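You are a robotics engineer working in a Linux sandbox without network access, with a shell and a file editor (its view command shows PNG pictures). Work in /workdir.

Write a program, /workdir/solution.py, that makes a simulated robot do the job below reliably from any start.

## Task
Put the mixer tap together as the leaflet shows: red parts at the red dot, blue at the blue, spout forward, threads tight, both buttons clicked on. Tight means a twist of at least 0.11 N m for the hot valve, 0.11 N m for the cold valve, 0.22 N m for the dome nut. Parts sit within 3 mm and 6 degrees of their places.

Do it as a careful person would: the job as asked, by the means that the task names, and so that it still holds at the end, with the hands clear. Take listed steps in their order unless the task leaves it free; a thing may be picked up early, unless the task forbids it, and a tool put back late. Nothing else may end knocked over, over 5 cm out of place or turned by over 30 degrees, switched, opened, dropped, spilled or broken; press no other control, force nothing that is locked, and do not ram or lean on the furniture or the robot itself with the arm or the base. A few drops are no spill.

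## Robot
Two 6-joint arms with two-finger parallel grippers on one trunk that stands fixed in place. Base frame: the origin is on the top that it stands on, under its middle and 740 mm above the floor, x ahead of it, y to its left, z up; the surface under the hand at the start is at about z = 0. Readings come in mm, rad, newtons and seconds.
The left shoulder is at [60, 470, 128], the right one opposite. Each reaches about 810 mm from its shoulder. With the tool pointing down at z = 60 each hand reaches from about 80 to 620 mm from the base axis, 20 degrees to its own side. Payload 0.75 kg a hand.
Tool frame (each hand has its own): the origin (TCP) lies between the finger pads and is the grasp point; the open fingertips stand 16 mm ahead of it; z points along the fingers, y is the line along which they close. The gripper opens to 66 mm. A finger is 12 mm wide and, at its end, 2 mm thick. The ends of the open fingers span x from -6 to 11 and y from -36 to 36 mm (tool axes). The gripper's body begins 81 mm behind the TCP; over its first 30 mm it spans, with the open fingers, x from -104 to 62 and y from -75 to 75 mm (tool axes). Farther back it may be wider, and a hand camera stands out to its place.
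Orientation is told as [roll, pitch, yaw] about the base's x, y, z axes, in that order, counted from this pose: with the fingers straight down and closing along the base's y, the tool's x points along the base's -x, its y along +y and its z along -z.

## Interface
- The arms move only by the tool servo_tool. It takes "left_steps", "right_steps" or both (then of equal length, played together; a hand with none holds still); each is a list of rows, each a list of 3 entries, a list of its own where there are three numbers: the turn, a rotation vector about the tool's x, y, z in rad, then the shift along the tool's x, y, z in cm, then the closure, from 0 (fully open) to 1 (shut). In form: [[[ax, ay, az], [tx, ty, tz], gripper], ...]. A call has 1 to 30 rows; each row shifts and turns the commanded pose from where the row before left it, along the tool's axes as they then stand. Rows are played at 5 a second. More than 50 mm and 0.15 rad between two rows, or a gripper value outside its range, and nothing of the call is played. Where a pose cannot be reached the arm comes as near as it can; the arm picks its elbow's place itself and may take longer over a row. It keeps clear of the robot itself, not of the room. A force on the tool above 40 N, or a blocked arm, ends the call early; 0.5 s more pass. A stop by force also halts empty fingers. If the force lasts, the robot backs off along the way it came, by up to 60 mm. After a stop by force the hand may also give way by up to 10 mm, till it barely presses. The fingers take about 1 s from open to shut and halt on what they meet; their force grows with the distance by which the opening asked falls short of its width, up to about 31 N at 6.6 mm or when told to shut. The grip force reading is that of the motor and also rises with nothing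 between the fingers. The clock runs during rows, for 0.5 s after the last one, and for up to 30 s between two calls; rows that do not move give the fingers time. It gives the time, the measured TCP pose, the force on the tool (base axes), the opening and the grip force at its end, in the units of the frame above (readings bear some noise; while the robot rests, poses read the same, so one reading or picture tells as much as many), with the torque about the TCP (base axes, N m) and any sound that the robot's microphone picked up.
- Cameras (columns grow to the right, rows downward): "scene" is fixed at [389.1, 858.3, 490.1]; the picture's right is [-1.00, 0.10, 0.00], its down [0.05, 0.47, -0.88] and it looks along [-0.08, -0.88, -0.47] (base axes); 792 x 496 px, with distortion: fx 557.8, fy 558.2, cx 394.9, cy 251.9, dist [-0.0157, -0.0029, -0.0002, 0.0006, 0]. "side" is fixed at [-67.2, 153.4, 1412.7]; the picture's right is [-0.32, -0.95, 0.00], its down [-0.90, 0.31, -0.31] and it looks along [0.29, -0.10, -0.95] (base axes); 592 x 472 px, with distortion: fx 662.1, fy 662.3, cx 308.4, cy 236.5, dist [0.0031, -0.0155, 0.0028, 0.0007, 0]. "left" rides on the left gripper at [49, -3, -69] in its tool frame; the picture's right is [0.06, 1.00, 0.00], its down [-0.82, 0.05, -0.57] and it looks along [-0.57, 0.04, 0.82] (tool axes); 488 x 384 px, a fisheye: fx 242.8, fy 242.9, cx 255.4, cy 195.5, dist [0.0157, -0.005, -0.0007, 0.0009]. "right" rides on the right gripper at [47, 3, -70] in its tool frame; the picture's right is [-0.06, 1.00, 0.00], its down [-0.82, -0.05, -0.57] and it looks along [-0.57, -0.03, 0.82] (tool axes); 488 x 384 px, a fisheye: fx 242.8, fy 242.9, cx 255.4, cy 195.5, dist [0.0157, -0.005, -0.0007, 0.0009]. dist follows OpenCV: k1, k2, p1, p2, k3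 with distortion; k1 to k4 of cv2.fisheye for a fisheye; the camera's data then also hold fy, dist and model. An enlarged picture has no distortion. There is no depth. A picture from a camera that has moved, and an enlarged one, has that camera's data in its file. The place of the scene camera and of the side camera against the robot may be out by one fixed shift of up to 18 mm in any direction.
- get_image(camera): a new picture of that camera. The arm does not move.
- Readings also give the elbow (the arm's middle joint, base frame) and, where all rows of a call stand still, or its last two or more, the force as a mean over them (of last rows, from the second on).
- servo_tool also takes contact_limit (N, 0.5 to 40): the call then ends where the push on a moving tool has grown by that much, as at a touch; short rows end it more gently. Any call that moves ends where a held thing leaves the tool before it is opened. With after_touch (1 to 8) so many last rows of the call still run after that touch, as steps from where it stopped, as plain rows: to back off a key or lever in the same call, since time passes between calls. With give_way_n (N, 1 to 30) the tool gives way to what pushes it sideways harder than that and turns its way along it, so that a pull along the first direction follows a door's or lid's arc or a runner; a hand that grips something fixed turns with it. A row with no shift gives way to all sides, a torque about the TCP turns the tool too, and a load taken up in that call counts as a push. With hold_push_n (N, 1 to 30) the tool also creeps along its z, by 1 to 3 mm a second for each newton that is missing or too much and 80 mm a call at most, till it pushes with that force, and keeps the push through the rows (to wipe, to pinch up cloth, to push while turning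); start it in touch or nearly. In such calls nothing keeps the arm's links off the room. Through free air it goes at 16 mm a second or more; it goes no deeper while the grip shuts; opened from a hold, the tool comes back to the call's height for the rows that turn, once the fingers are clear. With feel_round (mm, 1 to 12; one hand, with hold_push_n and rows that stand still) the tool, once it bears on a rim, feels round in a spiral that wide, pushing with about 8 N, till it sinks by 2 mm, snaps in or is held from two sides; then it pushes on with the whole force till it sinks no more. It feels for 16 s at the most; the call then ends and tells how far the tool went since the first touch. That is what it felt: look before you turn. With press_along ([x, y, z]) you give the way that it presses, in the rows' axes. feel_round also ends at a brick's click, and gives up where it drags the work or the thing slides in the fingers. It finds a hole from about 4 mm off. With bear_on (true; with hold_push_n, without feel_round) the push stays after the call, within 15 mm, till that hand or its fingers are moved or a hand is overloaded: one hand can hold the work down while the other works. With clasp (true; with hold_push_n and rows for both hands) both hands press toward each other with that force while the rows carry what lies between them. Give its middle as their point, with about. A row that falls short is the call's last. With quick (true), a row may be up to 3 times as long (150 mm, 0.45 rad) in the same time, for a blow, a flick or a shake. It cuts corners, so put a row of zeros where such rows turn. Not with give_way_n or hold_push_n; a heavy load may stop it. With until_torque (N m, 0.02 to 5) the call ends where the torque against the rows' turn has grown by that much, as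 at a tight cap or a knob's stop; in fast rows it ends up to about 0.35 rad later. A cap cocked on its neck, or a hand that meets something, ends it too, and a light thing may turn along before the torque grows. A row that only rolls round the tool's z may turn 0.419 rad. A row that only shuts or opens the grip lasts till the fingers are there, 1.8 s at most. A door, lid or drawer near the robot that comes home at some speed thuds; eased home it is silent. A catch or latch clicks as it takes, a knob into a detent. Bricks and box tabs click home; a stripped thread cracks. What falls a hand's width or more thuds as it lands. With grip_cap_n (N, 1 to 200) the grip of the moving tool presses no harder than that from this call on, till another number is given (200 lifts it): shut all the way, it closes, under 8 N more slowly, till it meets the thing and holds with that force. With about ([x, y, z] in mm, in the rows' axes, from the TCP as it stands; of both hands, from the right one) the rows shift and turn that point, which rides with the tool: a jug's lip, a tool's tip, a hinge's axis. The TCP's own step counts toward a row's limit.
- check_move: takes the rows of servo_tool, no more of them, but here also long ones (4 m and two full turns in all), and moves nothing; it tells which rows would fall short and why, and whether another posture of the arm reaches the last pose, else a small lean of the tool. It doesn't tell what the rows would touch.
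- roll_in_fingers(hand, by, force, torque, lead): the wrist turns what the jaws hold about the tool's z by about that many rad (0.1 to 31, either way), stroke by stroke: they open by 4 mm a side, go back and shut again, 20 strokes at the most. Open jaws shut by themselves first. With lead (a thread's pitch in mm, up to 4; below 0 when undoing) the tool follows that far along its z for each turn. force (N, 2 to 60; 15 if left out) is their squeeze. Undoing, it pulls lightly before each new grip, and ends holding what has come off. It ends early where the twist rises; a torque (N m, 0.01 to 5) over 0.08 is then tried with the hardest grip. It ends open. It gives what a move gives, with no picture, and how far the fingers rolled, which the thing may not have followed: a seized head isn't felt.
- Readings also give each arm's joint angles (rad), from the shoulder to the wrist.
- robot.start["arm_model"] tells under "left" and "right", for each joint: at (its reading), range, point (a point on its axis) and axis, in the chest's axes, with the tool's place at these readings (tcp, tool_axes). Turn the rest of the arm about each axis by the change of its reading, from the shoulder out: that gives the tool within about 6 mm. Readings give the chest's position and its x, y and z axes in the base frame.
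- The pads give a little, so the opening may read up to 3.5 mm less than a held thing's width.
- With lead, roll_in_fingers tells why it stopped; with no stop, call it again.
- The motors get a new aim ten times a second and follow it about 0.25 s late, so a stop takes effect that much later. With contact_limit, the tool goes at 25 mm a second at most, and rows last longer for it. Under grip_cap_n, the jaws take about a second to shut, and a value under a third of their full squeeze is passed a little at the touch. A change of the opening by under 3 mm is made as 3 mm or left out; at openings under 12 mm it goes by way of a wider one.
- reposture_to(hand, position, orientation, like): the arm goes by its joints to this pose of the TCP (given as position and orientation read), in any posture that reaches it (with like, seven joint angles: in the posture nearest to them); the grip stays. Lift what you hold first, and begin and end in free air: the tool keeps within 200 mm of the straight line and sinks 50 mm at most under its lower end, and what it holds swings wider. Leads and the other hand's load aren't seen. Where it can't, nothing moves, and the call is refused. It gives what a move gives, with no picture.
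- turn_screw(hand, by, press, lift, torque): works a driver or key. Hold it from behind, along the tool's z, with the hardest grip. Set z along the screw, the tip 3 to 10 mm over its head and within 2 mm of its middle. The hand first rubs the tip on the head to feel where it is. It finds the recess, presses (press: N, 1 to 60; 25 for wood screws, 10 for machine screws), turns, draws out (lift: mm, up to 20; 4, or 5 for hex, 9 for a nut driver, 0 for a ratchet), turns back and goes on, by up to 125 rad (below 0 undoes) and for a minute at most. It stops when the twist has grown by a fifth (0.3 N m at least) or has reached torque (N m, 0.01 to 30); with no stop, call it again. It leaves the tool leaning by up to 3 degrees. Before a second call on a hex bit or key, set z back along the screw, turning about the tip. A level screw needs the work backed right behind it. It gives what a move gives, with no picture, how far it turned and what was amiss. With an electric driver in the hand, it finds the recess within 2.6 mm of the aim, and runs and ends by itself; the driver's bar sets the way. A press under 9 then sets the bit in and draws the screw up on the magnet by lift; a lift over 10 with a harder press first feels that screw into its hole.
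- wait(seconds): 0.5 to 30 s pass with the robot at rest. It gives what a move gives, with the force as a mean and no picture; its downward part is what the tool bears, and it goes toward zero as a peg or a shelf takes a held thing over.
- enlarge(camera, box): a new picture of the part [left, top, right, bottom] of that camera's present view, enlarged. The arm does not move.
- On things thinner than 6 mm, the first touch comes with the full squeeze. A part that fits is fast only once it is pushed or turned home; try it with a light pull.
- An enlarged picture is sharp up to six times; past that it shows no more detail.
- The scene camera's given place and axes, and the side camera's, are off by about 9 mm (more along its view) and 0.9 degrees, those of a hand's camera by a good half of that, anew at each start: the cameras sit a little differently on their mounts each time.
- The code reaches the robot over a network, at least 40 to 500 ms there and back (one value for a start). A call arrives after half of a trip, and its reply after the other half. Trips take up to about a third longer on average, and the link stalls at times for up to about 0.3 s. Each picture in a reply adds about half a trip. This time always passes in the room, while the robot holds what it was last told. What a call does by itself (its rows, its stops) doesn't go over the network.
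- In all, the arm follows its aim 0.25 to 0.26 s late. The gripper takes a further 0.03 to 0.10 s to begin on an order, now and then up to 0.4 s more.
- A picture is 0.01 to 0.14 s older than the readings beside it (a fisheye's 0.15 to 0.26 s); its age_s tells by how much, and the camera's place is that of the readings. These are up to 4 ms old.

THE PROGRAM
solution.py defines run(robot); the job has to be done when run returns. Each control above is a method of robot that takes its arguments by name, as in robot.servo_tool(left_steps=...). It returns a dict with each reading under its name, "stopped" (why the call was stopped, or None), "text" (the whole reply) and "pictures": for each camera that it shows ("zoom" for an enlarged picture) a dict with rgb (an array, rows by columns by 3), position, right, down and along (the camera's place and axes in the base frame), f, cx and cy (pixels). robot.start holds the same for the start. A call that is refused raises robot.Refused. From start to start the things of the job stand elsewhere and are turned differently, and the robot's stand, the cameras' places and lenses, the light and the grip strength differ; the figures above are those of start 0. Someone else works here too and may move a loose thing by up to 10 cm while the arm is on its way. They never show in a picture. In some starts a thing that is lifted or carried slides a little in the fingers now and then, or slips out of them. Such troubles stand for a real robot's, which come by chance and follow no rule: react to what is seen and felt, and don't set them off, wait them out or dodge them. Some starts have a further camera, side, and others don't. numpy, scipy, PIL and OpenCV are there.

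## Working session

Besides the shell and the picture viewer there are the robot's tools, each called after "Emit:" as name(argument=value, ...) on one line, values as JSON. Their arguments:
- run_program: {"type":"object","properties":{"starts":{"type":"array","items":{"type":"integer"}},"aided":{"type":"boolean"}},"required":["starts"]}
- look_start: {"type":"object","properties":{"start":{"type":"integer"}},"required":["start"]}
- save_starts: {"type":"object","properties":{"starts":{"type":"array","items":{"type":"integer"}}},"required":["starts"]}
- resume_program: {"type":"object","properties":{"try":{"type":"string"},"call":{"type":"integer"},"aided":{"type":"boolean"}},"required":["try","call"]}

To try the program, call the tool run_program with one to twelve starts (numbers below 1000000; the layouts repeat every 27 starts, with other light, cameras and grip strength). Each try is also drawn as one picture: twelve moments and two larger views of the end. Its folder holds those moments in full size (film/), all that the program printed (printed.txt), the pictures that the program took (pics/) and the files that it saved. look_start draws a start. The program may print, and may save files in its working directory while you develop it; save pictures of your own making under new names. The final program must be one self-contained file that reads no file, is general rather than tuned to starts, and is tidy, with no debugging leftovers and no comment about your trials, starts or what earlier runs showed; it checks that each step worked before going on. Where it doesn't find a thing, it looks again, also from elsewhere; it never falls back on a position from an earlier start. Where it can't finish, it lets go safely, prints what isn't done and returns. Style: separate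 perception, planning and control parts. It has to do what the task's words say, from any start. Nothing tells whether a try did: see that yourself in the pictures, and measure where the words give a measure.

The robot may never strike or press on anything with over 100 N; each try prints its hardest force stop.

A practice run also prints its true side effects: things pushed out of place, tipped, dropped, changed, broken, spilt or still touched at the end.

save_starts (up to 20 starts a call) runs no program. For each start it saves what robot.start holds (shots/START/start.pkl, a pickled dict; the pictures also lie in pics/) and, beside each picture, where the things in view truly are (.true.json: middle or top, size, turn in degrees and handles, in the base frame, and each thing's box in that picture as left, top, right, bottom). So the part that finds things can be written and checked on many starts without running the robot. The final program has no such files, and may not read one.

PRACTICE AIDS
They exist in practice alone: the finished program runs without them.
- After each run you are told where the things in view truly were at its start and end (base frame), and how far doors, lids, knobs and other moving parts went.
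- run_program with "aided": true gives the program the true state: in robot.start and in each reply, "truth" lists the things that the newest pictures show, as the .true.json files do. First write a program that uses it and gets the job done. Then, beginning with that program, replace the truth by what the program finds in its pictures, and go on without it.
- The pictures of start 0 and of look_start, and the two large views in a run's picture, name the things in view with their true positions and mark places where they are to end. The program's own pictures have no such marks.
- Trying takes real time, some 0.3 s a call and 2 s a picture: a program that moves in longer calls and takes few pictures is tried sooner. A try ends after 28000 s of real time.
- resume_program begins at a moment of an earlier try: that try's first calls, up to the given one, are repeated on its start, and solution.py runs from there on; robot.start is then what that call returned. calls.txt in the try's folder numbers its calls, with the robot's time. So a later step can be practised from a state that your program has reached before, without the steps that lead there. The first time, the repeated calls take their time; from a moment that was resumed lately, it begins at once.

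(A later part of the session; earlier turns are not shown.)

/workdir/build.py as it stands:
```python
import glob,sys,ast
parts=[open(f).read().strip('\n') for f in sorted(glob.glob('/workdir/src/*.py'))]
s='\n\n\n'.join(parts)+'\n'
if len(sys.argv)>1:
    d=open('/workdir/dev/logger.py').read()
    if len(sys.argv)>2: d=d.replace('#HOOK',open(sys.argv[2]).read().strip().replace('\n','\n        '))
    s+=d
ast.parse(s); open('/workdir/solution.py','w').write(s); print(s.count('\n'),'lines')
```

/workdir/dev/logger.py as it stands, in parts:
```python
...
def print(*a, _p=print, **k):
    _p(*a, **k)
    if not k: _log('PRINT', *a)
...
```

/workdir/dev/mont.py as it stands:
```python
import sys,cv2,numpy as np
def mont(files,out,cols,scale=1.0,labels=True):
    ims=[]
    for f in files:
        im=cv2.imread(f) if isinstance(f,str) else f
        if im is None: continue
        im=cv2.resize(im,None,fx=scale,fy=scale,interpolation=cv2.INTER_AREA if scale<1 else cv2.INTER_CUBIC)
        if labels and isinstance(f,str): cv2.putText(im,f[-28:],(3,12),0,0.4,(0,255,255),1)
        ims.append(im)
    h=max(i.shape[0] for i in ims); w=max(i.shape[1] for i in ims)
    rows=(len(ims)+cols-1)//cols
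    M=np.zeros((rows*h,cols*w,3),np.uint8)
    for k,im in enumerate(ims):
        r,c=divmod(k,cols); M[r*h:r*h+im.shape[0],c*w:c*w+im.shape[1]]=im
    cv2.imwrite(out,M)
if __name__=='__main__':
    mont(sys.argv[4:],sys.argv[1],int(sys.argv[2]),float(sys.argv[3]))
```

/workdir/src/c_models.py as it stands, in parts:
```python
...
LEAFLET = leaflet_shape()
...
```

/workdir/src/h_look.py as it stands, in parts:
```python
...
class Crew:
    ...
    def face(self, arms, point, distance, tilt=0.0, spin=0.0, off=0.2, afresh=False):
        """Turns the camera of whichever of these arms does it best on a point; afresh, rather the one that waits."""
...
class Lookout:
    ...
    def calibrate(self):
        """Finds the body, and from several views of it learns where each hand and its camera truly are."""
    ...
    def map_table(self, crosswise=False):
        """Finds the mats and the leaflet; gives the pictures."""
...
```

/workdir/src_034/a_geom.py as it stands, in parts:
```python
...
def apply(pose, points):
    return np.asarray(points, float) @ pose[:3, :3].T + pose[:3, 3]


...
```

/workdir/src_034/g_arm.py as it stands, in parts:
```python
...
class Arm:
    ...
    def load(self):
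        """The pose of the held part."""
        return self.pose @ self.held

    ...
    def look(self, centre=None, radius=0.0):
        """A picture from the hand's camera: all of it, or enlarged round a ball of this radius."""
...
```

Emit:
run_program(starts=[107,83,85,91,96,100,103,84,88,120,97,98])

```text
start 107: the program ran to its end; ended at 1378 s after 681 calls; force stops 0; side effects: none; picture: runs/035_start107/film.png
truly, at the start (base frame, mm): tap body middle [315.0, -72.0, 68.0], turned 19.0 degrees; valve shroud middle [387.0, 378.0, 22.0], turned 17.0 degrees; cross handle middle [217.0, 202.0, 18.0], turned 117.0 degrees; glide ring middle [431.0, 316.0, 19.0], turned -83.0 degrees; valve shroud middle [468.0, -221.0, 22.0], turned 82.0 degrees; cross handle middle [221.0, -268.0, 18.0], turned 124.0 degrees; glide ring middle [480.0, -368.0, 19.0], turned -89.0 degrees; check valve middle [317.0, 382.0, 32.0], turned -77.0 degrees; swivel spout middle [337.0, -464.0, 35.0], turned 103.0 degrees; hot valve middle [521.0, 339.0, 11.0], turned -18.0 degrees; hot button middle [217.0, 328.0, 15.0], turned 146.0 degrees; cold valve middle [530.0, -281.0, 19.0], turned -92.0 degrees; cold button middle [287.0, -310.0, 15.0], turned 179.0 degrees; dome nut middle [339.0, 248.0, 25.0], turned -173.0 degrees; drying board middle [331.0, 268.0, 10.0], turned -83.0 degrees; drying board middle [374.0, -334.0, 21.0], turned -89.0 degrees
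truly, at the end (base frame, mm): tap body middle [236.0, 27.0, 68.0], turned 19.0 degrees; valve shroud middle [320.0, 57.0, 96.0], turned -21.0 degrees; cross handle middle [320.0, 57.0, 119.0], turned 109.0 degrees; glide ring middle [236.0, 27.0, 77.0], turned -155.0 degrees; valve shroud middle [151.0, -2.0, 96.0], turned 129.0 degrees; cross handle middle [150.0, -3.0, 119.0], turned 108.0 degrees; glide ring middle [236.0, 28.0, 120.0], turned -49.0 degrees; swivel spout middle [259.0, -40.0, 123.0], turned 18.0 degrees; hot valve middle [151.0, -2.0, 99.0], turned 140.0 degrees; hot button middle [151.0, -2.0, 136.0], turned 106.0 degrees; cold valve middle [321.0, 56.0, 99.0], turned -54.0 degrees; cold button middle [321.0, 56.0, 136.0], turned 140.0 degrees; dome nut middle [236.0, 27.0, 140.0], turned 145.0 degrees; drying board middle [374.0, -334.0, 21.0], turned -89.0 degrees; drying board middle [331.0, 268.0, 10.0], turned -83.0 degrees; yellow towel middle [284.0, 696.0, 15.0], its own corners [[179.0, 569.0, 1.0], [370.0, 578.0, 2.0], [381.0, 819.0, 1.0], [188.0, 813.0, 1.0]], 33% lying open
Trying again: the spout lies otherwise than was planned for
The tap is put together.
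calls 681 real 2012 s

start 83: the program ran to its end; ended at 1167 s after 620 calls; force stops 0; side effects: none; picture: runs/035_start83/film.png
truly, at the start (base frame, mm): tap body middle [274.0, 25.0, 68.0], turned -137.0 degrees; valve shroud middle [331.0, 452.0, 22.0], turned 38.0 degrees; cross handle middle [226.0, 278.0, 18.0], turned 28.0 degrees; glide ring middle [443.0, 384.0, 19.0], turned -90.0 degrees; valve shroud middle [344.0, -243.0, 22.0], turned -175.0 degrees; cross handle middle [193.0, -171.0, 18.0], turned -19.0 degrees; glide ring middle [427.0, -290.0, 19.0], turned -85.0 degrees; check valve middle [378.0, 262.0, 32.0], turned -59.0 degrees; swivel spout middle [290.0, -346.0, 51.0], turned -85.0 degrees; hot valve middle [330.0, 301.0, 19.0], turned 103.0 degrees; hot button middle [256.0, 434.0, 15.0], turned 32.0 degrees; cold valve middle [285.0, -234.0, 19.0], turned 145.0 degrees; cold button middle [168.0, -337.0, 15.0], turned -46.0 degrees; dome nut middle [434.0, 446.0, 25.0], turned 72.0 degrees; drying board middle [319.0, -263.0, 21.0], turned -85.0 degrees; drying board middle [338.0, 348.0, 10.0], turned -90.0 degrees
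truly, at the end (base frame, mm): tap body middle [221.0, 13.0, 68.0], turned -138.0 degrees; valve shroud middle [287.0, 74.0, 96.0], turned -30.0 degrees; cross handle middle [287.0, 74.0, 119.0], turned -48.0 degrees; glide ring middle [221.0, 12.0, 120.0], turned -132.0 degrees; valve shroud middle [153.0, -48.0, 96.0], turned -175.0 degrees; cross handle middle [153.0, -48.0, 119.0], turned 42.0 degrees; glide ring middle [220.0, 12.0, 77.0], turned -51.0 degrees; check valve middle [221.0, 13.0, 124.0], turned -87.0 degrees; swivel spout middle [176.0, 68.0, 123.0], turned -142.0 degrees; hot valve middle [287.0, 73.0, 99.0], turned 44.0 degrees; hot button middle [287.0, 73.0, 136.0], turned -44.0 degrees; cold valve middle [154.0, -48.0, 99.0], turned -19.0 degrees; cold button middle [154.0, -48.0, 136.0], turned -75.0 degrees; dome nut middle [221.0, 13.0, 140.0], turned -9.0 degrees; drying board middle [338.0, 348.0, 10.0], turned -90.0 degrees; drying board middle [319.0, -264.0, 21.0], turned -85.0 degrees
The tap is put together.
calls 620 real 1734 s

start 85: the program ran to its end; ended at 1344 s after 753 calls; force stops 0; side effects: none; picture: runs/035_start85/film.png
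truly, at the start (base frame, mm): tap body middle [371.0, 7.0, 68.0], turned -175.0 degrees; valve shroud middle [323.0, 373.0, 22.0], turned -136.0 degrees; cross handle middle [232.0, 389.0, 18.0], turned 83.0 degrees; glide ring middle [480.0, 321.0, 19.0], turned -90.0 degrees; valve shroud middle [551.0, -305.0, 19.0], turned 61.0 degrees; cross handle middle [267.0, -290.0, 18.0], turned -105.0 degrees; glide ring middle [490.0, -395.0, 19.0], turned -86.0 degrees; check valve middle [365.0, 439.0, 8.0], turned -4.0 degrees; swivel spout middle [352.0, -448.0, 51.0], turned -86.0 degrees; hot valve middle [392.0, 334.0, 19.0], turned -169.0 degrees; hot button middle [98.0, 268.0, 7.0], turned -157.0 degrees; cold valve middle [422.0, -351.0, 19.0], turned -109.0 degrees; cold button middle [162.0, -372.0, 7.0], turned -179.0 degrees; dome nut middle [552.0, 256.0, 21.0], turned -129.0 degrees; drying board middle [383.0, -366.0, 21.0], turned -86.0 degrees; drying board middle [375.0, 285.0, 10.0], turned -90.0 degrees
truly, at the end (base frame, mm): tap body middle [222.0, 21.0, 68.0], turned -174.0 degrees; valve shroud middle [312.0, 30.0, 96.0], turned -177.0 degrees; cross handle middle [312.0, 31.0, 119.0], turned 96.0 degrees; glide ring middle [222.0, 21.0, 120.0], turned -134.0 degrees; valve shroud middle [132.0, 13.0, 96.0], turned 154.0 degrees; cross handle middle [133.0, 12.0, 119.0], turned -84.0 degrees; glide ring middle [222.0, 21.0, 77.0], turned -19.0 degrees; check valve middle [222.0, 21.0, 124.0], turned 25.0 degrees; swivel spout middle [215.0, 92.0, 123.0], turned -175.0 degrees; hot valve middle [312.0, 30.0, 99.0], turned 36.0 degrees; hot button middle [312.0, 30.0, 136.0], turned -145.0 degrees; cold button middle [133.0, 13.0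, 136.0], turned 102.0 degrees; dome nut middle [222.0, 21.0, 140.0], turned 172.0 degrees; drying board middle [383.0, -366.0, 21.0], turned -86.0 degrees; drying board middle [375.0, 285.0, 10.0], turned -90.0 degrees; yellow towel middle [284.0, 696.0, 15.0], its own corners [[179.0, 569.0, 1.0], [370.0, 578.0, 2.0], [381.0, 819.0, 1.0], [188.0, 813.0, 1.0]], 33% lying open
Trying again: the spout lies otherwise than was planned for
Trying again: the spout lies otherwise than was planned for
Trying again: the spout does not go on
The tap is put together.
calls 753 real 1959 s

start 91: the program ran to its end; ended at 1252 s after 771 calls; force stops 0; side effects: none; picture: runs/035_start91/film.png
truly, at the start (base frame, mm): tap body middle [351.0, -3.0, 68.0], turned 173.0 degrees; valve shroud middle [464.0, 395.0, 22.0], turned 124.0 degrees; cross handle middle [133.0, 167.0, 10.0], turned 46.0 degrees; glide ring middle [486.0, 312.0, 19.0], turned -89.0 degrees; valve shroud middle [532.0, -479.0, 22.0], turned -159.0 degrees; cross handle middle [245.0, -211.0, 10.0], turned -95.0 degrees; glide ring middle [486.0, -423.0, 19.0], turned -86.0 degrees; check valve middle [348.0, 164.0, 32.0], turned -89.0 degrees; swivel spout middle [348.0, -476.0, 51.0], turned -86.0 degrees; hot valve middle [331.0, 371.0, 19.0], turned -125.0 degrees; hot button middle [276.0, 222.0, 15.0], turned 89.0 degrees; cold valve middle [411.0, -381.0, 19.0], turned 109.0 degrees; cold button middle [234.0, -353.0, 15.0], turned -11.0 degrees; dome nut middle [510.0, 198.0, 25.0], turned -89.0 degrees; drying board middle [382.0, 274.0, 10.0], turned -89.0 degrees; leaflet middle [660.0, -54.0, 133.0], turned -90.0 degrees
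truly, at the end (base frame, mm): tap body middle [231.0, -29.0, 68.0], turned 176.0 degrees; valve shroud middle [141.0, -23.0, 96.0], turned 59.0 degrees; cross handle middle [142.0, -24.0, 119.0], turned 86.0 degrees; glide ring middle [231.0, -30.0, 120.0], turned -140.0 degrees; valve shroud middle [321.0, -36.0, 96.0], turned -106.0 degrees; cross handle middle [321.0, -35.0, 119.0], turned -94.0 degrees; glide ring middle [231.0, -30.0, 77.0], turned -14.0 degrees; check valve middle [232.0, -30.0, 124.0], turned -124.0 degrees; swivel spout middle [235.0, 41.0, 123.0], turned 177.0 degrees; hot valve middle [321.0, -35.0, 99.0], turned 47.0 degrees; hot button middle [321.0, -35.0, 136.0], turned 84.0 degrees; cold valve middle [142.0, -23.0, 99.0], turned 176.0 degrees; cold button middle [142.0, -23.0, 136.0], turned 54.0 degrees; dome nut middle [231.0, -29.0, 140.0], turned -154.0 degrees; drying board middle [380.0, -396.0, 21.0], turned -86.0 degrees; drying board middle [382.0, 275.0, 10.0], turned -89.0 degrees
Trying again: the cold valve does not go on
Trying again: the cold valve has to be taken otherwise
Trying again: the cold valve does not go on
Trying again: the cold valve has to be taken otherwise
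Trying again: the cold valve has to be taken otherwise
Trying again: the spout lies otherwise than was planned for
Trying again: stopped in row 8 (right hand): the held thing left the tool; the commanded pose is now the measured one
Trying again: the spout is not in its seat
The tap is put together.
calls 771 real 1860 s

start 96: the program ran to its end; ended at 1111 s after 658 calls; force stops 0; side effects: none; picture: runs/035_start96/film.png
truly, at the start (base frame, mm): tap body middle [299.0, -29.0, 68.0], turned 35.0 degrees; valve shroud middle [375.0, 271.0, 22.0], turned -170.0 degrees; cross handle middle [156.0, 181.0, 10.0], turned 163.0 degrees; glide ring middle [480.0, 321.0, 19.0], turned -90.0 degrees; valve shroud middle [432.0, -419.0, 22.0], turned 116.0 degrees; cross handle middle [299.0, -259.0, 18.0], turned -84.0 degrees; glide ring middle [487.0, -337.0, 19.0], turned -84.0 degrees; check valve middle [448.0, 151.0, 24.0], turned -156.0 degrees; swivel spout middle [327.0, -459.0, 33.0], turned 144.0 degrees; hot valve middle [395.0, 384.0, 19.0], turned 38.0 degrees; hot button middle [206.0, 341.0, 10.0], turned -166.0 degrees; cold valve middle [515.0, -468.0, 11.0], turned -9.0 degrees; cold button middle [158.0, -233.0, 7.0], turned 56.0 degrees; dome nut middle [401.0, 177.0, 25.0], turned -88.0 degrees; drying board middle [375.0, 285.0, 10.0], turned -90.0 degrees; drying board middle [379.0, -312.0, 21.0], turned -84.0 degrees
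truly, at the end (base frame, mm): tap body middle [235.0, 17.0, 68.0], turned 40.0 degrees; valve shroud middle [304.0, 75.0, 96.0], turned 151.0 degrees; cross handle middle [303.0, 76.0, 119.0], turned -141.0 degrees; glide ring middle [235.0, 18.0, 77.0], turned -143.0 degrees; valve shroud middle [167.0, -41.0, 96.0], turned -122.0 degrees; cross handle middle [167.0, -40.0, 119.0], turned -50.0 degrees; glide ring middle [235.0, 18.0, 120.0], turned -73.0 degrees; swivel spout middle [280.0, -37.0, 123.0], turned 39.0 degrees; hot valve middle [166.0, -41.0, 99.0], turned -22.0 degrees; hot button middle [166.0, -41.0, 136.0], turned -128.0 degrees; cold valve middle [304.0, 76.0, 99.0], turned -67.0 degrees; cold button middle [304.0, 76.0, 136.0], turned 111.0 degrees; dome nut middle [235.0, 17.0, 140.0], turned -63.0 degrees; drying board middle [379.0, -312.0, 21.0], turned -84.0 degrees; drying board middle [375.0, 285.0, 10.0], turned -90.0 degrees; yellow towel middle [284.0, 696.0, 15.0], its own corners [[179.0, 569.0, 1.0], [370.0, 578.0, 2.0], [381.0, 819.0, 1.0], [187.0, 813.0, 1.0]], 33% lying open
Trying again: the spout does not go on
Trying again: stopped in row 5 (left hand): the held thing left the tool; the commanded pose is now the measured one
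The tap is put together.
calls 658 real 1724 s

start 100: the program ran to its end; ended at 1110 s after 708 calls; force stops 0; side effects: none; picture: runs/035_start100/film.png
truly, at the start (base frame, mm): tap body middle [331.0, 43.0, 68.0], turned -165.0 degrees; valve shroud middle [395.0, 362.0, 22.0], turned -15.0 degrees; cross handle middle [121.0, 351.0, 10.0], turned -9.0 degrees; glide ring middle [489.0, 398.0, 19.0], turned -93.0 degrees; valve shroud middle [411.0, -172.0, 22.0], turned -158.0 degrees; cross handle middle [220.0, -180.0, 18.0], turned 36.0 degrees; glide ring middle [467.0, -240.0, 19.0], turned -74.0 degrees; check valve middle [368.0, 469.0, 32.0], turned 23.0 degrees; swivel spout middle [343.0, -320.0, 51.0], turned -74.0 degrees; hot valve middle [515.0, 265.0, 19.0], turned -105.0 degrees; hot button middle [307.0, 344.0, 15.0], turned 61.0 degrees; cold valve middle [481.0, -180.0, 19.0], turned 77.0 degrees; cold button middle [265.0, -289.0, 15.0], turned -166.0 degrees; dome nut middle [495.0, 493.0, 22.0], turned 18.0 degrees; drying board middle [356.0, -233.0, 21.0], turned -74.0 degrees; drying board middle [383.0, 367.0, 10.0], turned -93.0 degrees
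truly, at the end (base frame, mm): tap body middle [238.0, 24.0, 68.0], turned -165.0 degrees; valve shroud middle [326.0, 47.0, 96.0], turned -47.0 degrees; cross handle middle [325.0, 48.0, 119.0], turned 106.0 degrees; glide ring middle [238.0, 24.0, 77.0], turned -152.0 degrees; valve shroud middle [151.0, 0.0, 96.0], turned -128.0 degrees; cross handle middle [151.0, 0.0, 119.0], turned 15.0 degrees; glide ring middle [238.0, 23.0, 120.0], turned -19.0 degrees; check valve middle [238.0, 24.0, 124.0], turned -52.0 degrees; swivel spout middle [221.0, 93.0, 123.0], turned -166.0 degrees; hot valve middle [325.0, 47.0, 99.0], turned 28.0 degrees; hot button middle [325.0, 47.0, 136.0], turned 18.0 degrees; cold button middle [151.0, 1.0, 136.0], turned -136.0 degrees; dome nut middle [238.0, 24.0, 140.0], turned -90.0 degrees; drying board middle [383.0, 367.0, 10.0], turned -93.0 degrees; drying board middle [356.0, -233.0, 21.0], turned -74.0 degrees; yellow towel middle [284.0, 796.0, 15.0], its own corners [[179.0, 669.0, 1.0], [370.0, 678.0, 2.0], [381.0, 919.0, 1.0], [187.0, 913.0, 1.0]], 33% lying open
Trying again: the cold valve is not where it was
Trying again: the check valve does not go on
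The tap is put together.
calls 708 real 1740 s

start 103: the program ran to its end; ended at 1086 s after 672 calls; force stops 0; side effects: none; picture: runs/035_start103/film.png
truly, at the start (base frame, mm): tap body middle [341.0, -45.0, 68.0], turned 120.0 degrees; valve shroud middle [320.0, 185.0, 19.0], turned -5.0 degrees; cross handle middle [257.0, 392.0, 18.0], turned 6.0 degrees; glide ring middle [457.0, 369.0, 19.0], turned -83.0 degrees; valve shroud middle [440.0, -247.0, 22.0], turned 87.0 degrees; cross handle middle [105.0, -324.0, 10.0], turned -150.0 degrees; glide ring middle [480.0, -381.0, 19.0], turned -90.0 degrees; check valve middle [549.0, 294.0, 24.0], turned 100.0 degrees; swivel spout middle [339.0, -425.0, 51.0], turned -90.0 degrees; hot valve middle [331.0, 255.0, 19.0], turned 142.0 degrees; hot button middle [243.0, 203.0, 15.0], turned -83.0 degrees; cold valve middle [563.0, -327.0, 11.0], turned 32.0 degrees; cold button middle [182.0, -244.0, 7.0], turned -78.0 degrees; dome nut middle [328.0, 407.0, 25.0], turned 97.0 degrees; drying board middle [375.0, -345.0, 21.0], turned -90.0 degrees; drying board middle [357.0, 321.0, 10.0], turned -83.0 degrees
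truly, at the end (base frame, mm): tap body middle [238.0, -6.0, 68.0], turned 119.0 degrees; valve shroud middle [193.0, 73.0, 96.0], turned -55.0 degrees; cross handle middle [194.0, 72.0, 119.0], turned -61.0 degrees; glide ring middle [237.0, -6.0, 77.0], turned -146.0 degrees; valve shroud middle [282.0, -84.0, 96.0], turned 119.0 degrees; cross handle middle [282.0, -84.0, 119.0], turned -150.0 degrees; glide ring middle [237.0, -6.0, 120.0], turned -22.0 degrees; check valve middle [237.0, -7.0, 124.0], turned 71.0 degrees; swivel spout middle [299.0, 29.0, 123.0], turned 119.0 degrees; hot valve middle [282.0, -85.0, 99.0], turned -175.0 degrees; hot button middle [282.0, -85.0, 136.0], turned -38.0 degrees; cold valve middle [193.0, 72.0, 99.0], turned -110.0 degrees; cold button middle [193.0, 72.0, 136.0], turned -80.0 degrees; dome nut middle [238.0, -6.0, 140.0], turned 29.0 degrees; drying board middle [357.0, 320.0, 10.0], turned -83.0 degrees; drying board middle [376.0, -345.0, 21.0], turned -90.0 degrees
The tap is put together.
calls 672 real 1614 s

start 84: the program ran to its end; ended at 1335 s after 819 calls; force stops 0; side effects: none; picture: runs/035_start84/film.png
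truly, at the start (base frame, mm): tap body middle [368.0, -18.0, 68.0], turned -45.0 degrees; valve shroud middle [416.0, 388.0, 22.0], turned 66.0 degrees; cross handle middle [234.0, 238.0, 18.0], turned 61.0 degrees; glide ring middle [474.0, 323.0, 19.0], turned -92.0 degrees; valve shroud middle [365.0, -386.0, 22.0], turned -106.0 degrees; cross handle middle [237.0, -280.0, 18.0], turned -122.0 degrees; glide ring middle [496.0, -369.0, 19.0], turned -89.0 degrees; check valve middle [478.0, 193.0, 32.0], turned 118.0 degrees; swivel spout middle [383.0, -504.0, 16.0], turned 14.0 degrees; hot valve middle [387.0, 183.0, 19.0], turned 138.0 degrees; hot button middle [299.0, 294.0, 15.0], turned 5.0 degrees; cold valve middle [339.0, -256.0, 19.0], turned 114.0 degrees; cold button middle [162.0, -304.0, 7.0], turned 105.0 degrees; dome nut middle [543.0, 229.0, 21.0], turned -35.0 degrees; drying board middle [368.0, 290.0, 10.0], turned -92.0 degrees; drying board middle [390.0, -336.0, 21.0], turned -89.0 degrees
truly, at the end (base frame, mm): tap body middle [244.0, -15.0, 68.0], turned -49.0 degrees; valve shroud middle [302.0, -82.0, 96.0], turned 59.0 degrees; cross handle middle [185.0, 54.0, 119.0], turned 40.0 degrees; glide ring middle [244.0, -15.0, 77.0], turned -112.0 degrees; valve shroud middle [185.0, 53.0, 96.0], turned -55.0 degrees; cross handle middle [302.0, -83.0, 119.0], turned -49.0 degrees; glide ring middle [244.0, -14.0, 120.0], turned -40.0 degrees; swivel spout middle [189.0, -59.0, 123.0], turned -52.0 degrees; hot valve middle [185.0, 54.0, 99.0], turned 24.0 degrees; hot button middle [185.0, 54.0, 136.0], turned -25.0 degrees; cold valve middle [302.0, -83.0, 99.0], turned -29.0 degrees; cold button middle [302.0, -83.0,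 136.0], turned 99.0 degrees; dome nut middle [244.0, -15.0, 140.0], turned -16.0 degrees; drying board middle [390.0, -336.0, 21.0], turned -89.0 degrees; drying board middle [367.0, 290.0, 10.0], turned -92.0 degrees
Trying again: stopped in row 1 (left hand): the held thing left the tool; the commanded pose is now the measured one
Trying again: the hot valve does not go on
Trying again: stopped in row 4 (left hand): the held thing left the tool; the commanded pose is now the measured one
Trying again: the hot button is not where it was
Trying again: the hot button does not go on
The tap is put together.
calls 819 real 2030 s

start 88: the program ran to its end; ended at 1018 s after 642 calls; force stops 0; side effects: none; picture: runs/035_start88/film.png
truly, at the start (base frame, mm): tap body middle [430.0, 64.0, 68.0], turned -95.0 degrees; valve shroud middle [427.0, 326.0, 22.0], turned 47.0 degrees; cross handle middle [247.0, 496.0, 18.0], turned 70.0 degrees; glide ring middle [458.0, 412.0, 19.0], turned -90.0 degrees; valve shroud middle [394.0, -266.0, 22.0], turned 94.0 degrees; cross handle middle [78.0, -178.0, 10.0], turned 157.0 degrees; glide ring middle [488.0, -295.0, 19.0], turned -91.0 degrees; check valve middle [350.0, 350.0, 32.0], turned 112.0 degrees; swivel spout middle [382.0, -358.0, 38.0], turned 84.0 degrees; hot valve middle [394.0, 426.0, 19.0], turned -136.0 degrees; hot button middle [259.0, 306.0, 15.0], turned -170.0 degrees; cold valve middle [431.0, -210.0, 19.0], turned 32.0 degrees; cold button middle [300.0, -258.0, 15.0], turned -138.0 degrees; dome nut middle [392.0, 537.0, 17.0], turned 175.0 degrees; drying board middle [384.0, -256.0, 21.0], turned -91.0 degrees; drying board middle [353.0, 376.0, 10.0], turned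 -90.0 degrees
truly, at the end (base frame, mm): tap body middle [208.0, 41.0, 68.0], turned -94.0 degrees; valve shroud middle [213.0, 131.0, 96.0], turned 10.0 degrees; cross handle middle [214.0, 131.0, 119.0], turned -4.0 degrees; glide ring middle [208.0, 41.0, 77.0], turned -156.0 degrees; valve shroud middle [201.0, -49.0, 96.0], turned 132.0 degrees; cross handle middle [202.0, -49.0, 119.0], turned 86.0 degrees; glide ring middle [208.0, 41.0, 120.0], turned -36.0 degrees; swivel spout middle [137.0, 46.0, 123.0], turned -95.0 degrees; hot valve middle [214.0, 131.0, 99.0], turned 10.0 degrees; hot button middle [214.0, 131.0, 136.0], turned 170.0 degrees; cold button middle [201.0, -49.0, 136.0], turned -113.0 degrees; dome nut middle [208.0, 41.0, 140.0], turned 97.0 degrees; drying board middle [353.0, 377.0, 10.0], turned -90.0 degrees; drying board middle [383.0, -257.0, 21.0], turned -91.0 degrees
The tap is put together.
calls 642 real 1551 s

start 120: the program ran to its end; ended at 1186 s after 734 calls; force stops 0; side effects: none; picture: runs/035_start120/film.png
truly, at the start (base frame, mm): tap body middle [424.0, -34.0, 68.0], turned -112.0 degrees; valve shroud middle [531.0, 248.0, 22.0], turned -9.0 degrees; cross handle middle [202.0, 280.0, 11.0], turned -180.0 degrees; glide ring middle [480.0, 321.0, 19.0], turned -90.0 degrees; valve shroud middle [482.0, -450.0, 22.0], turned -91.0 degrees; cross handle middle [263.0, -254.0, 18.0], turned -19.0 degrees; glide ring middle [483.0, -375.0, 19.0], turned -91.0 degrees; check valve middle [315.0, 140.0, 8.0], turned -9.0 degrees; swivel spout middle [341.0, -417.0, 51.0], turned -91.0 degrees; hot valve middle [533.0, 190.0, 19.0], turned 133.0 degrees; hot button middle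 [144.0, 218.0, 7.0], turned 16.0 degrees; cold valve middle [460.0, -299.0, 19.0], turned 9.0 degrees; cold button middle [127.0, -312.0, 7.0], turned -59.0 degrees; dome nut middle [328.0, 416.0, 22.0], turned 138.0 degrees; drying board middle [379.0, -338.0, 21.0], turned -91.0 degrees; drying board middle [375.0, 285.0, 10.0], turned -90.0 degrees
truly, at the end (base frame, mm): tap body middle [332.0, -34.0, 68.0], turned -112.0 degrees; valve shroud middle [366.0, 50.0, 96.0], turned -60.0 degrees; cross handle middle [366.0, 50.0, 119.0], turned 158.0 degrees; glide ring middle [333.0, -35.0, 120.0], turned -99.0 degrees; valve shroud middle [298.0, -118.0, 96.0], turned -52.0 degrees; cross handle middle [299.0, -117.0, 119.0], turned -22.0 degrees; glide ring middle [332.0, -35.0, 77.0], turned -51.0 degrees; check valve middle [332.0, -34.0, 124.0], turned -96.0 degrees; swivel spout middle [266.0, -8.0, 123.0], turned -112.0 degrees; hot valve middle [366.0, 49.0, 99.0], turned -168.0 degrees; hot button middle [366.0, 49.0, 136.0], turned 49.0 degrees; cold valve middle [298.0, -118.0, 99.0], turned 127.0 degrees; cold button middle [298.0, -118.0, 136.0], turned -70.0 degrees; dome nut middle [332.0, -34.0, 140.0], turned -14.0 degrees; drying board middle [378.0, -337.0, 21.0], turned -90.0 degrees; drying board middle [375.0, 285.0, 10.0], turned -90.0 degrees
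Trying again: the hot valve does not go on
Trying again: the check valve does not go on
Trying again: the spout lies otherwise than was planned for
The tap is put together.
calls 734 real 1751 s

start 97: the program ran to its end; ended at 1269 s after 711 calls; force stops 0; side effects: none; picture: runs/035_start97/film.png
truly, at the start (base frame, mm): tap body middle [316.0, -2.0, 68.0], turned 165.0 degrees; valve shroud middle [346.0, 212.0, 22.0], turned 25.0 degrees; cross handle middle [108.0, 222.0, 10.0], turned -4.0 degrees; glide ring middle [434.0, 348.0, 19.0], turned -89.0 degrees; valve shroud middle [454.0, -429.0, 18.0], turned -68.0 degrees; cross handle middle [165.0, -358.0, 18.0], turned -167.0 degrees; glide ring middle [410.0, -329.0, 19.0], turned -91.0 degrees; check valve middle [324.0, 370.0, 32.0], turned -62.0 degrees; swivel spout middle [283.0, -391.0, 36.0], turned 16.0 degrees; hot valve middle [370.0, 399.0, 19.0], turned 120.0 degrees; hot button middle [253.0, 356.0, 15.0], turned 173.0 degrees; cold valve middle [298.0, -194.0, 19.0], turned -86.0 degrees; cold button middle [182.0, -281.0, 15.0], turned -101.0 degrees; dome nut middle [500.0, 335.0, 23.0], turned 32.0 degrees; drying board middle [330.0, 310.0, 10.0], turned -89.0 degrees; drying board middle [306.0, -291.0, 21.0], turned -91.0 degrees
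truly, at the end (base frame, mm): tap body middle [236.0, -6.0, 68.0], turned 163.0 degrees; valve shroud middle [150.0, 21.0, 96.0], turned 22.0 degrees; cross handle middle [322.0, -33.0, 119.0], turned 73.0 degrees; glide ring middle [236.0, -6.0, 77.0], turned -148.0 degrees; valve shroud middle [322.0, -33.0, 96.0], turned 46.0 degrees; cross handle middle [150.0, 21.0, 119.0], turned 163.0 degrees; glide ring middle [235.0, -7.0, 120.0], turned -44.0 degrees; check valve middle [236.0, -6.0, 124.0], turned -95.0 degrees; swivel spout middle [258.0, 61.0, 123.0], turned 161.0 degrees; hot button middle [322.0, -33.0, 136.0], turned 95.0 degrees; cold valve middle [150.0, 21.0, 99.0], turned -78.0 degrees; cold button middle [150.0, 21.0, 136.0], turned -85.0 degrees; dome nut middle [236.0, -6.0, 140.0], turned -90.0 degrees; drying board middle [330.0, 310.0, 10.0], turned -89.0 degrees; drying board middle [306.0, -292.0, 21.0], turned -91.0 degrees; yellow towel middle [234.0, 746.0, 15.0], its own corners [[129.0, 619.0, 1.0], [320.0, 628.0, 2.0], [331.0, 869.0, 1.0], [137.0, 863.0, 1.0]], 33% lying open
Trying again: the spout lies otherwise than was planned for
Trying again: the spout lies otherwise than was planned for
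Trying again: the spout lies otherwise than was planned for
Trying again: the cold handle is not where it was
Trying again: the cold handle is not where it was
The tap is put together.
calls 711 real 1894 s

start 98: the program ran to its end; ended at 1259 s after 678 calls; force stops 0; side effects: none; picture: runs/035_start98/film.png
truly, at the start (base frame, mm): tap body middle [339.0, -8.0, 68.0], turned 6.0 degrees; valve shroud middle [411.0, 328.0, 22.0], turned -73.0 degrees; cross handle middle [286.0, 153.0, 14.0], turned -73.0 degrees; glide ring middle [480.0, 321.0, 19.0], turned -90.0 degrees; valve shroud middle [541.0, -397.0, 18.0], turned 71.0 degrees; cross handle middle [147.0, -223.0, 10.0], turned 20.0 degrees; glide ring middle [465.0, -442.0, 19.0], turned -98.0 degrees; check valve middle [568.0, 215.0, 8.0], turned -68.0 degrees; swivel spout middle [319.0, -465.0, 51.0], turned -98.0 degrees; hot valve middle [514.0, 384.0, 19.0], turned 78.0 degrees; hot button middle [46.0, 249.0, 7.0], turned -105.0 degrees; cold valve middle [320.0, -405.0, 19.0], turned -43.0 degrees; cold button middle [233.0, -311.0, 15.0], turned -115.0 degrees; dome nut middle [316.0, 398.0, 25.0], turned 26.0 degrees; drying board middle [375.0, 285.0, 10.0], turned -90.0 degrees; drying board middle [367.0, -391.0, 21.0], turned -98.0 degrees
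truly, at the end (base frame, mm): tap body middle [233.0, 20.0, 68.0], turned 6.0 degrees; valve shroud middle [144.0, 11.0, 96.0], turned -129.0 degrees; cross handle middle [322.0, 30.0, 119.0], turned -175.0 degrees; glide ring middle [233.0, 21.0, 120.0], turned -147.0 degrees; valve shroud middle [322.0, 29.0, 96.0], turned 123.0 degrees; cross handle middle [144.0, 10.0, 119.0], turned 6.0 degrees; glide ring middle [234.0, 20.0, 77.0], turned -25.0 degrees; check valve middle [234.0, 20.0, 124.0], turned -134.0 degrees; swivel spout middle [241.0, -50.0, 123.0], turned 6.0 degrees; hot valve middle [144.0, 11.0, 99.0], turned -2.0 degrees; hot button middle [144.0, 11.0, 136.0], turned -95.0 degrees; cold valve middle [323.0, 30.0, 99.0], turned -70.0 degrees; cold button middle [323.0, 30.0, 136.0], turned -63.0 degrees; dome nut middle [233.0, 20.0, 140.0], turned -28.0 degrees; drying board middle [369.0, -392.0, 21.0], turned -98.0 degrees; drying board middle [375.0, 286.0, 10.0], turned -90.0 degrees
Trying again: the check valve is not where it was
Trying again: the spout lies otherwise than was planned for
Trying again: the spout is not where it was
The tap is put together.
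calls 678 real 1775 s
```

```bash
cd /workdir; ls tmp | head -100 | tr '\n' ' '; ls *.png 2>/dev/null; python - <<'E'
import json,glob
for s in range(27):
    out={}
    for f in sorted(glob.glob(f'shots/{s}/pics/*true.json')):
        d=json.load(open(f))
        L=d if isinstance(d,list) else d.get('things',d)
        for t in L:
            out[(t['name'],tuple(t.get('centre',[0]))[:2])]=t
    print(s,' | '.join(f"{k[0]} {t.get('tilt')}" for k,t in out.items() if t.get('tilt',0)>4))
E
ls runs/035_start85/fits | grep check; ls runs/035_start120/fits | grep check
```

```text
G.pkl a.png a1.py a2.py a3.py a4.py a5.py b.png b1.py b2.py b3.py c1.py c2.py c3.py c4.py c5.py c6.py cm.py col.py e1.py e2.py e3.py f.py f1.py f2.py g.pkl g.py g2.pkl hook_cm.py hook_feel.py k1.py k2.py l1.py m.jpg m.png m1.png m2.png mast.py mast2.py o1.txt o2.txt old_plan_tail.py p.png p1.py p1_a.txt p1_b.txt p1_old_a.txt p1_old_b.txt p2.py p3.py p4.py pole.py s1.py s2.py s3.py s4.py s5.py s6.py shots.pkl sol_cm.py sp1.py src_026 t1.py v1.py v2.py v3.py v4.py v5.py x0.png x1.png x2.png x3.png x4.png 0 valve shroud 15 | swivel spout 86 | hot valve 90 | cold valve 90
1 valve shroud 15 | swivel spout 10 | hot valve 90 | cold valve 90
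2 hot valve 90 | cold valve 90
3 swivel spout 90 | hot valve 90 | cold valve 90 | dome nut 14
4 valve shroud 17 | check valve 90 | hot valve 90 | cold valve 90 | dome nut 14
5 swivel spout 18 | hot valve 90 | cold valve 90 | cold button 90 | dome nut 23
6 swivel spout 90 | hot valve 88 | cold valve 90
7 swivel spout 14 | hot valve 90 | cold valve 90
8 valve shroud 15 | swivel spout 14 | hot valve 90 | cold valve 90 | dome nut 16
9 hot valve 90 | cold valve 90
10 hot valve 90 | cold valve 90
11 valve shroud 17 | swivel spout 10 | hot valve 90 | cold valve 90
12 check valve 90 | hot valve 90 | cold valve 90 | dome nut 18
13 valve shroud 15 | check valve 90 | swivel spout 18 | hot valve 90 | cold valve 90 | dome nut 20
14 valve shroud 16 | hot valve 90 | cold valve 90
15 swivel spout 11 | hot valve 90 | hot button 35 | cold valve 90
16 valve shroud 15 | swivel spout 18 | hot valve 90 | cold valve 90 | dome nut 19
17 cross handle 24 | valve shroud 16 | check valve 90 | hot valve 90 | cold valve 90
18 valve shroud 21 | valve shroud 14 | hot valve 90 | cold valve 90 | dome nut 23
19 hot valve 90 | cold valve 90 | dome nut 17
20 valve shroud 19 | hot valve 88 | cold valve 90
21 valve shroud 22 | hot valve 90 | cold valve 90 | dome nut 15
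22 valve shroud 19 | hot valve 90 | cold valve 89
23 hot valve 90 | cold valve 90
24 valve shroud 17 | hot valve 90 | cold valve 90
25 valve shroud 16 | hot valve 90 | hot button 90 | cold valve 90
26 swivel spout 21 | hot valve 90 | cold valve 90
0070_check_valve.jpg
0309_check_valve.jpg
0317_check_valve.jpg
0321_check_valve.jpg
0326_check_valve.jpg
0334_slide_check_valve.jpg
0062_check_valve.jpg
0311_check_valve.jpg
0318_check_valve.jpg
0324_check_valve.jpg
0326_check_valve.jpg
0334_check_valve.jpg
0338_check_valve.jpg
0341_check_valve.jpg
0342_check_valve.jpg
0347_check_valve.jpg
0351_check_valve.jpg
0356_check_valve.jpg
0364_slide_check_valve.jpg
```

```bash
cd /workdir && ls runs | head -20 | tr '\n' ' '; ls runs/001*/pics runs/002*/pics 2>/dev/null | grep png | tr '\n' ' '; python dev/mont.py tmp/m.png 3 1.0 runs/035_start85/fits/0{070,309,317}_check_valve.jpg runs/035_start120/fits/0{062,311,318}_check_valve.jpg
```

```text
003_start0 004_start0 005_start0 005_start1 006_start20 007_start4 007_start5 007_start6 008_start10 009_start25 010_start20 011_start20 012_start20 013_start20 014_start20 014_start6 015_start2 016_start2 017_start2 018_start2 
```

View /workdir/tmp/m.png

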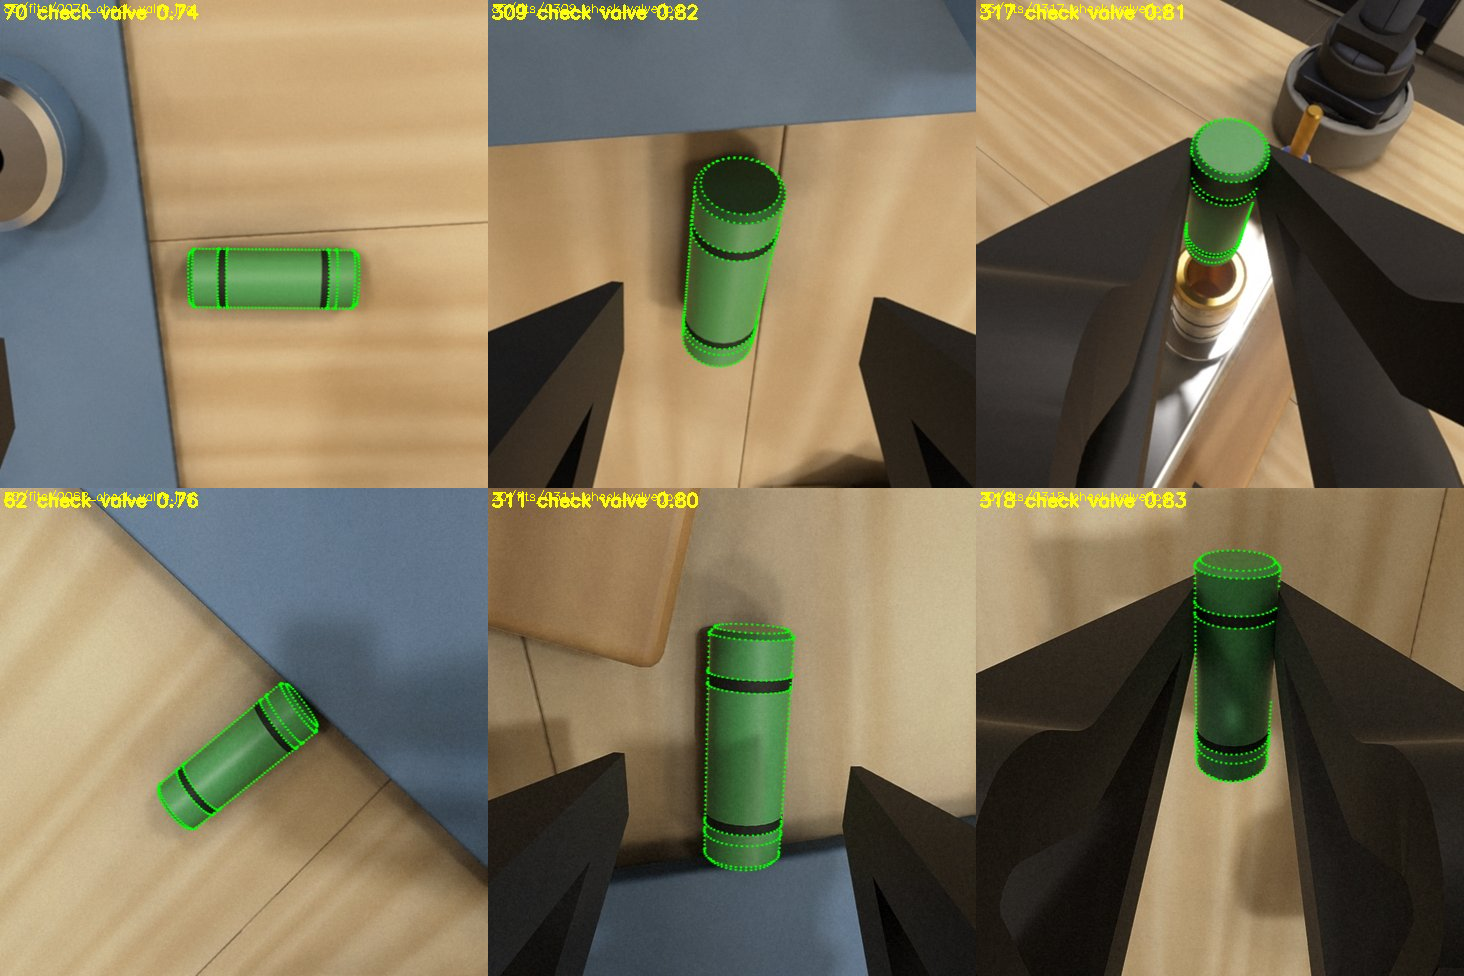

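```bash
cd /workdir && ls runs/003_start0/pics runs/004_start0/pics runs/005_start0/pics | grep png | tr '\n' ' '; ls start0 start0/pics; ls tmp/*.png; cat tmp/hook_cm.py | head -30
```

```text
000_left.png 000_right.png 000_scene.png 000_side.png 001_zoom.png 002_zoom.png 003_zoom.png 004_zoom.png 005_zoom.png 006_zoom.png 007_zoom.png 008_zoom.png 009_zoom.png 010_zoom.png 011_zoom.png 000_left.png 000_right.png 000_scene.png 000_side.png 015_right.png 016_zoom.png 000_left.png 000_right.png 000_scene.png 000_side.png start0:
pics

start0/pics:
000_left.json
000_left.png
000_right.json
000_right.png
000_scene.json
000_scene.png
000_side.json
000_side.png
tmp/a.png
tmp/b.png
tmp/m.png
tmp/m1.png
tmp/m2.png
tmp/p.png
tmp/x0.png
tmp/x1.png
tmp/x2.png
tmp/x3.png
tmp/x4.png
arm = _F.crew.arms[1]; rng = np.random.default_rng(0); out = []
for k in range(260):
    tilt, az, spin = rng.uniform(0, 1.15), rng.uniform(-3.14, 3.14), rng.uniform(-3.14, 3.14)
    R = about_z(az) @ about_y(tilt) @ about_z(spin) @ TOOL_DOWN
    p = np.array([rng.uniform(60, 300), rng.uniform(-520, 0), rng.uniform(15, 160)])
    pose = frame(R, p); q = arm.model.joints_for(pose)
    if arm.model.ease(q) < 0: continue
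    a = arm.pose; rows = []
    for j in np.linspace(arm.joints, q, 21)[1:]:
        b = arm.model.forward(j); st = inverse(a) @ b; a = b
        rows.append([rotvec(st).tolist(), (st[:3, 3] / 10).tolist(), 0.5])
    try: r = robot.check_move(right_steps=rows); out.append((pose, q, r['text']))
    except Exception as e: out.append((pose, q, 'X' + str(e)))
pickle.dump(out, open('cm.pkl', 'wb')); return
```

```bash
cd /workdir && cat > tmp/hook_leaf.py <<'E'
_F.eyes.calibrate(); _F.eyes.map_table()
L = _F.scene.furniture[LEAFLET]
for y in (105, -105):
    for z in (190, 70):
        p = apply(L, (140 * z / 262, y, z))
        arm = _F.crew.face(_F.crew.arms, p, 260, 0.9, 0.0, 0.35)
        if arm:
            cv2.imwrite(f'leaf_{y}_{z}.png', arm.look(p, 110).rgb[:, :, ::-1])
return
E
python build.py dev tmp/hook_leaf.py
```

```text
2543 lines
```

Emit:
run_program(starts=[0])

```text
start 0: the program ran to its end; ended at 103 s after 46 calls; force stops 0; side effects: none; picture: runs/036_start0/film.png
truly, at the start (base frame, mm): tap body middle [351.0, -45.0, 68.0], turned 176.0 degrees; valve shroud middle [483.0, 418.0, 22.0], turned 69.0 degrees; cross handle middle [109.0, 223.0, 10.0], turned 141.0 degrees; glide ring middle [471.0, 351.0, 19.0], turned -81.0 degrees; valve shroud middle [534.0, -214.0, 18.0], turned 171.0 degrees; cross handle middle [129.0, -228.0, 10.0], turned 26.0 degrees; glide ring middle [480.0, -381.0, 19.0], turned -90.0 degrees; check valve middle [382.0, 186.0, 32.0], turned -9.0 degrees; swivel spout middle [359.0, -405.0, 22.0], turned -41.0 degrees; hot valve middle [533.0, 334.0, 19.0], turned -159.0 degrees; hot button middle [281.0, 399.0, 15.0], turned 45.0 degrees; cold valve middle [331.0, -369.0, 19.0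], turned -36.0 degrees; cold button middle [216.0, -388.0, 15.0], turned 83.0 degrees; dome nut middle [382.0, 370.0, 25.0], turned 47.0 degrees; drying board middle [375.0, -345.0, 21.0], turned -90.0 degrees; drying board middle [374.0, 298.0, 10.0], turned -81.0 degrees
truly, at the end (base frame, mm): tap body middle [351.0, -45.0, 68.0], turned 176.0 degrees; valve shroud middle [483.0, 418.0, 22.0], turned 69.0 degrees; cross handle middle [109.0, 223.0, 10.0], turned 141.0 degrees; glide ring middle [471.0, 351.0, 19.0], turned -81.0 degrees; valve shroud middle [534.0, -214.0, 18.0], turned 171.0 degrees; cross handle middle [129.0, -228.0, 10.0], turned 26.0 degrees; glide ring middle [480.0, -381.0, 19.0], turned -90.0 degrees; check valve middle [382.0, 186.0, 32.0], turned -9.0 degrees; swivel spout middle [359.0, -405.0, 22.0], turned -41.0 degrees; hot valve middle [533.0, 334.0, 19.0], turned -159.0 degrees; hot button middle [281.0, 399.0, 15.0], turned 45.0 degrees; cold valve middle [331.0, -369.0, 19.0], turned -36.0 degrees; cold button middle [216.0, -388.0, 15.0], turned 83.0 degrees; dome nut middle [382.0, 370.0, 25.0], turned 47.0 degrees; leaflet middle [665.0, -30.0, 133.0], turned -90.0 degrees; drying board middle [375.0, -345.0, 21.0], turned -90.0 degrees
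```

```bash
cd /workdir && python dev/mont.py tmp/m.png 2 1.3 runs/036_start0/leaf_105_190.png runs/036_start0/leaf_-105_190.png runs/036_start0/leaf_105_70.png runs/036_start0/leaf_-105_70.png
```

```text
(no output)
```

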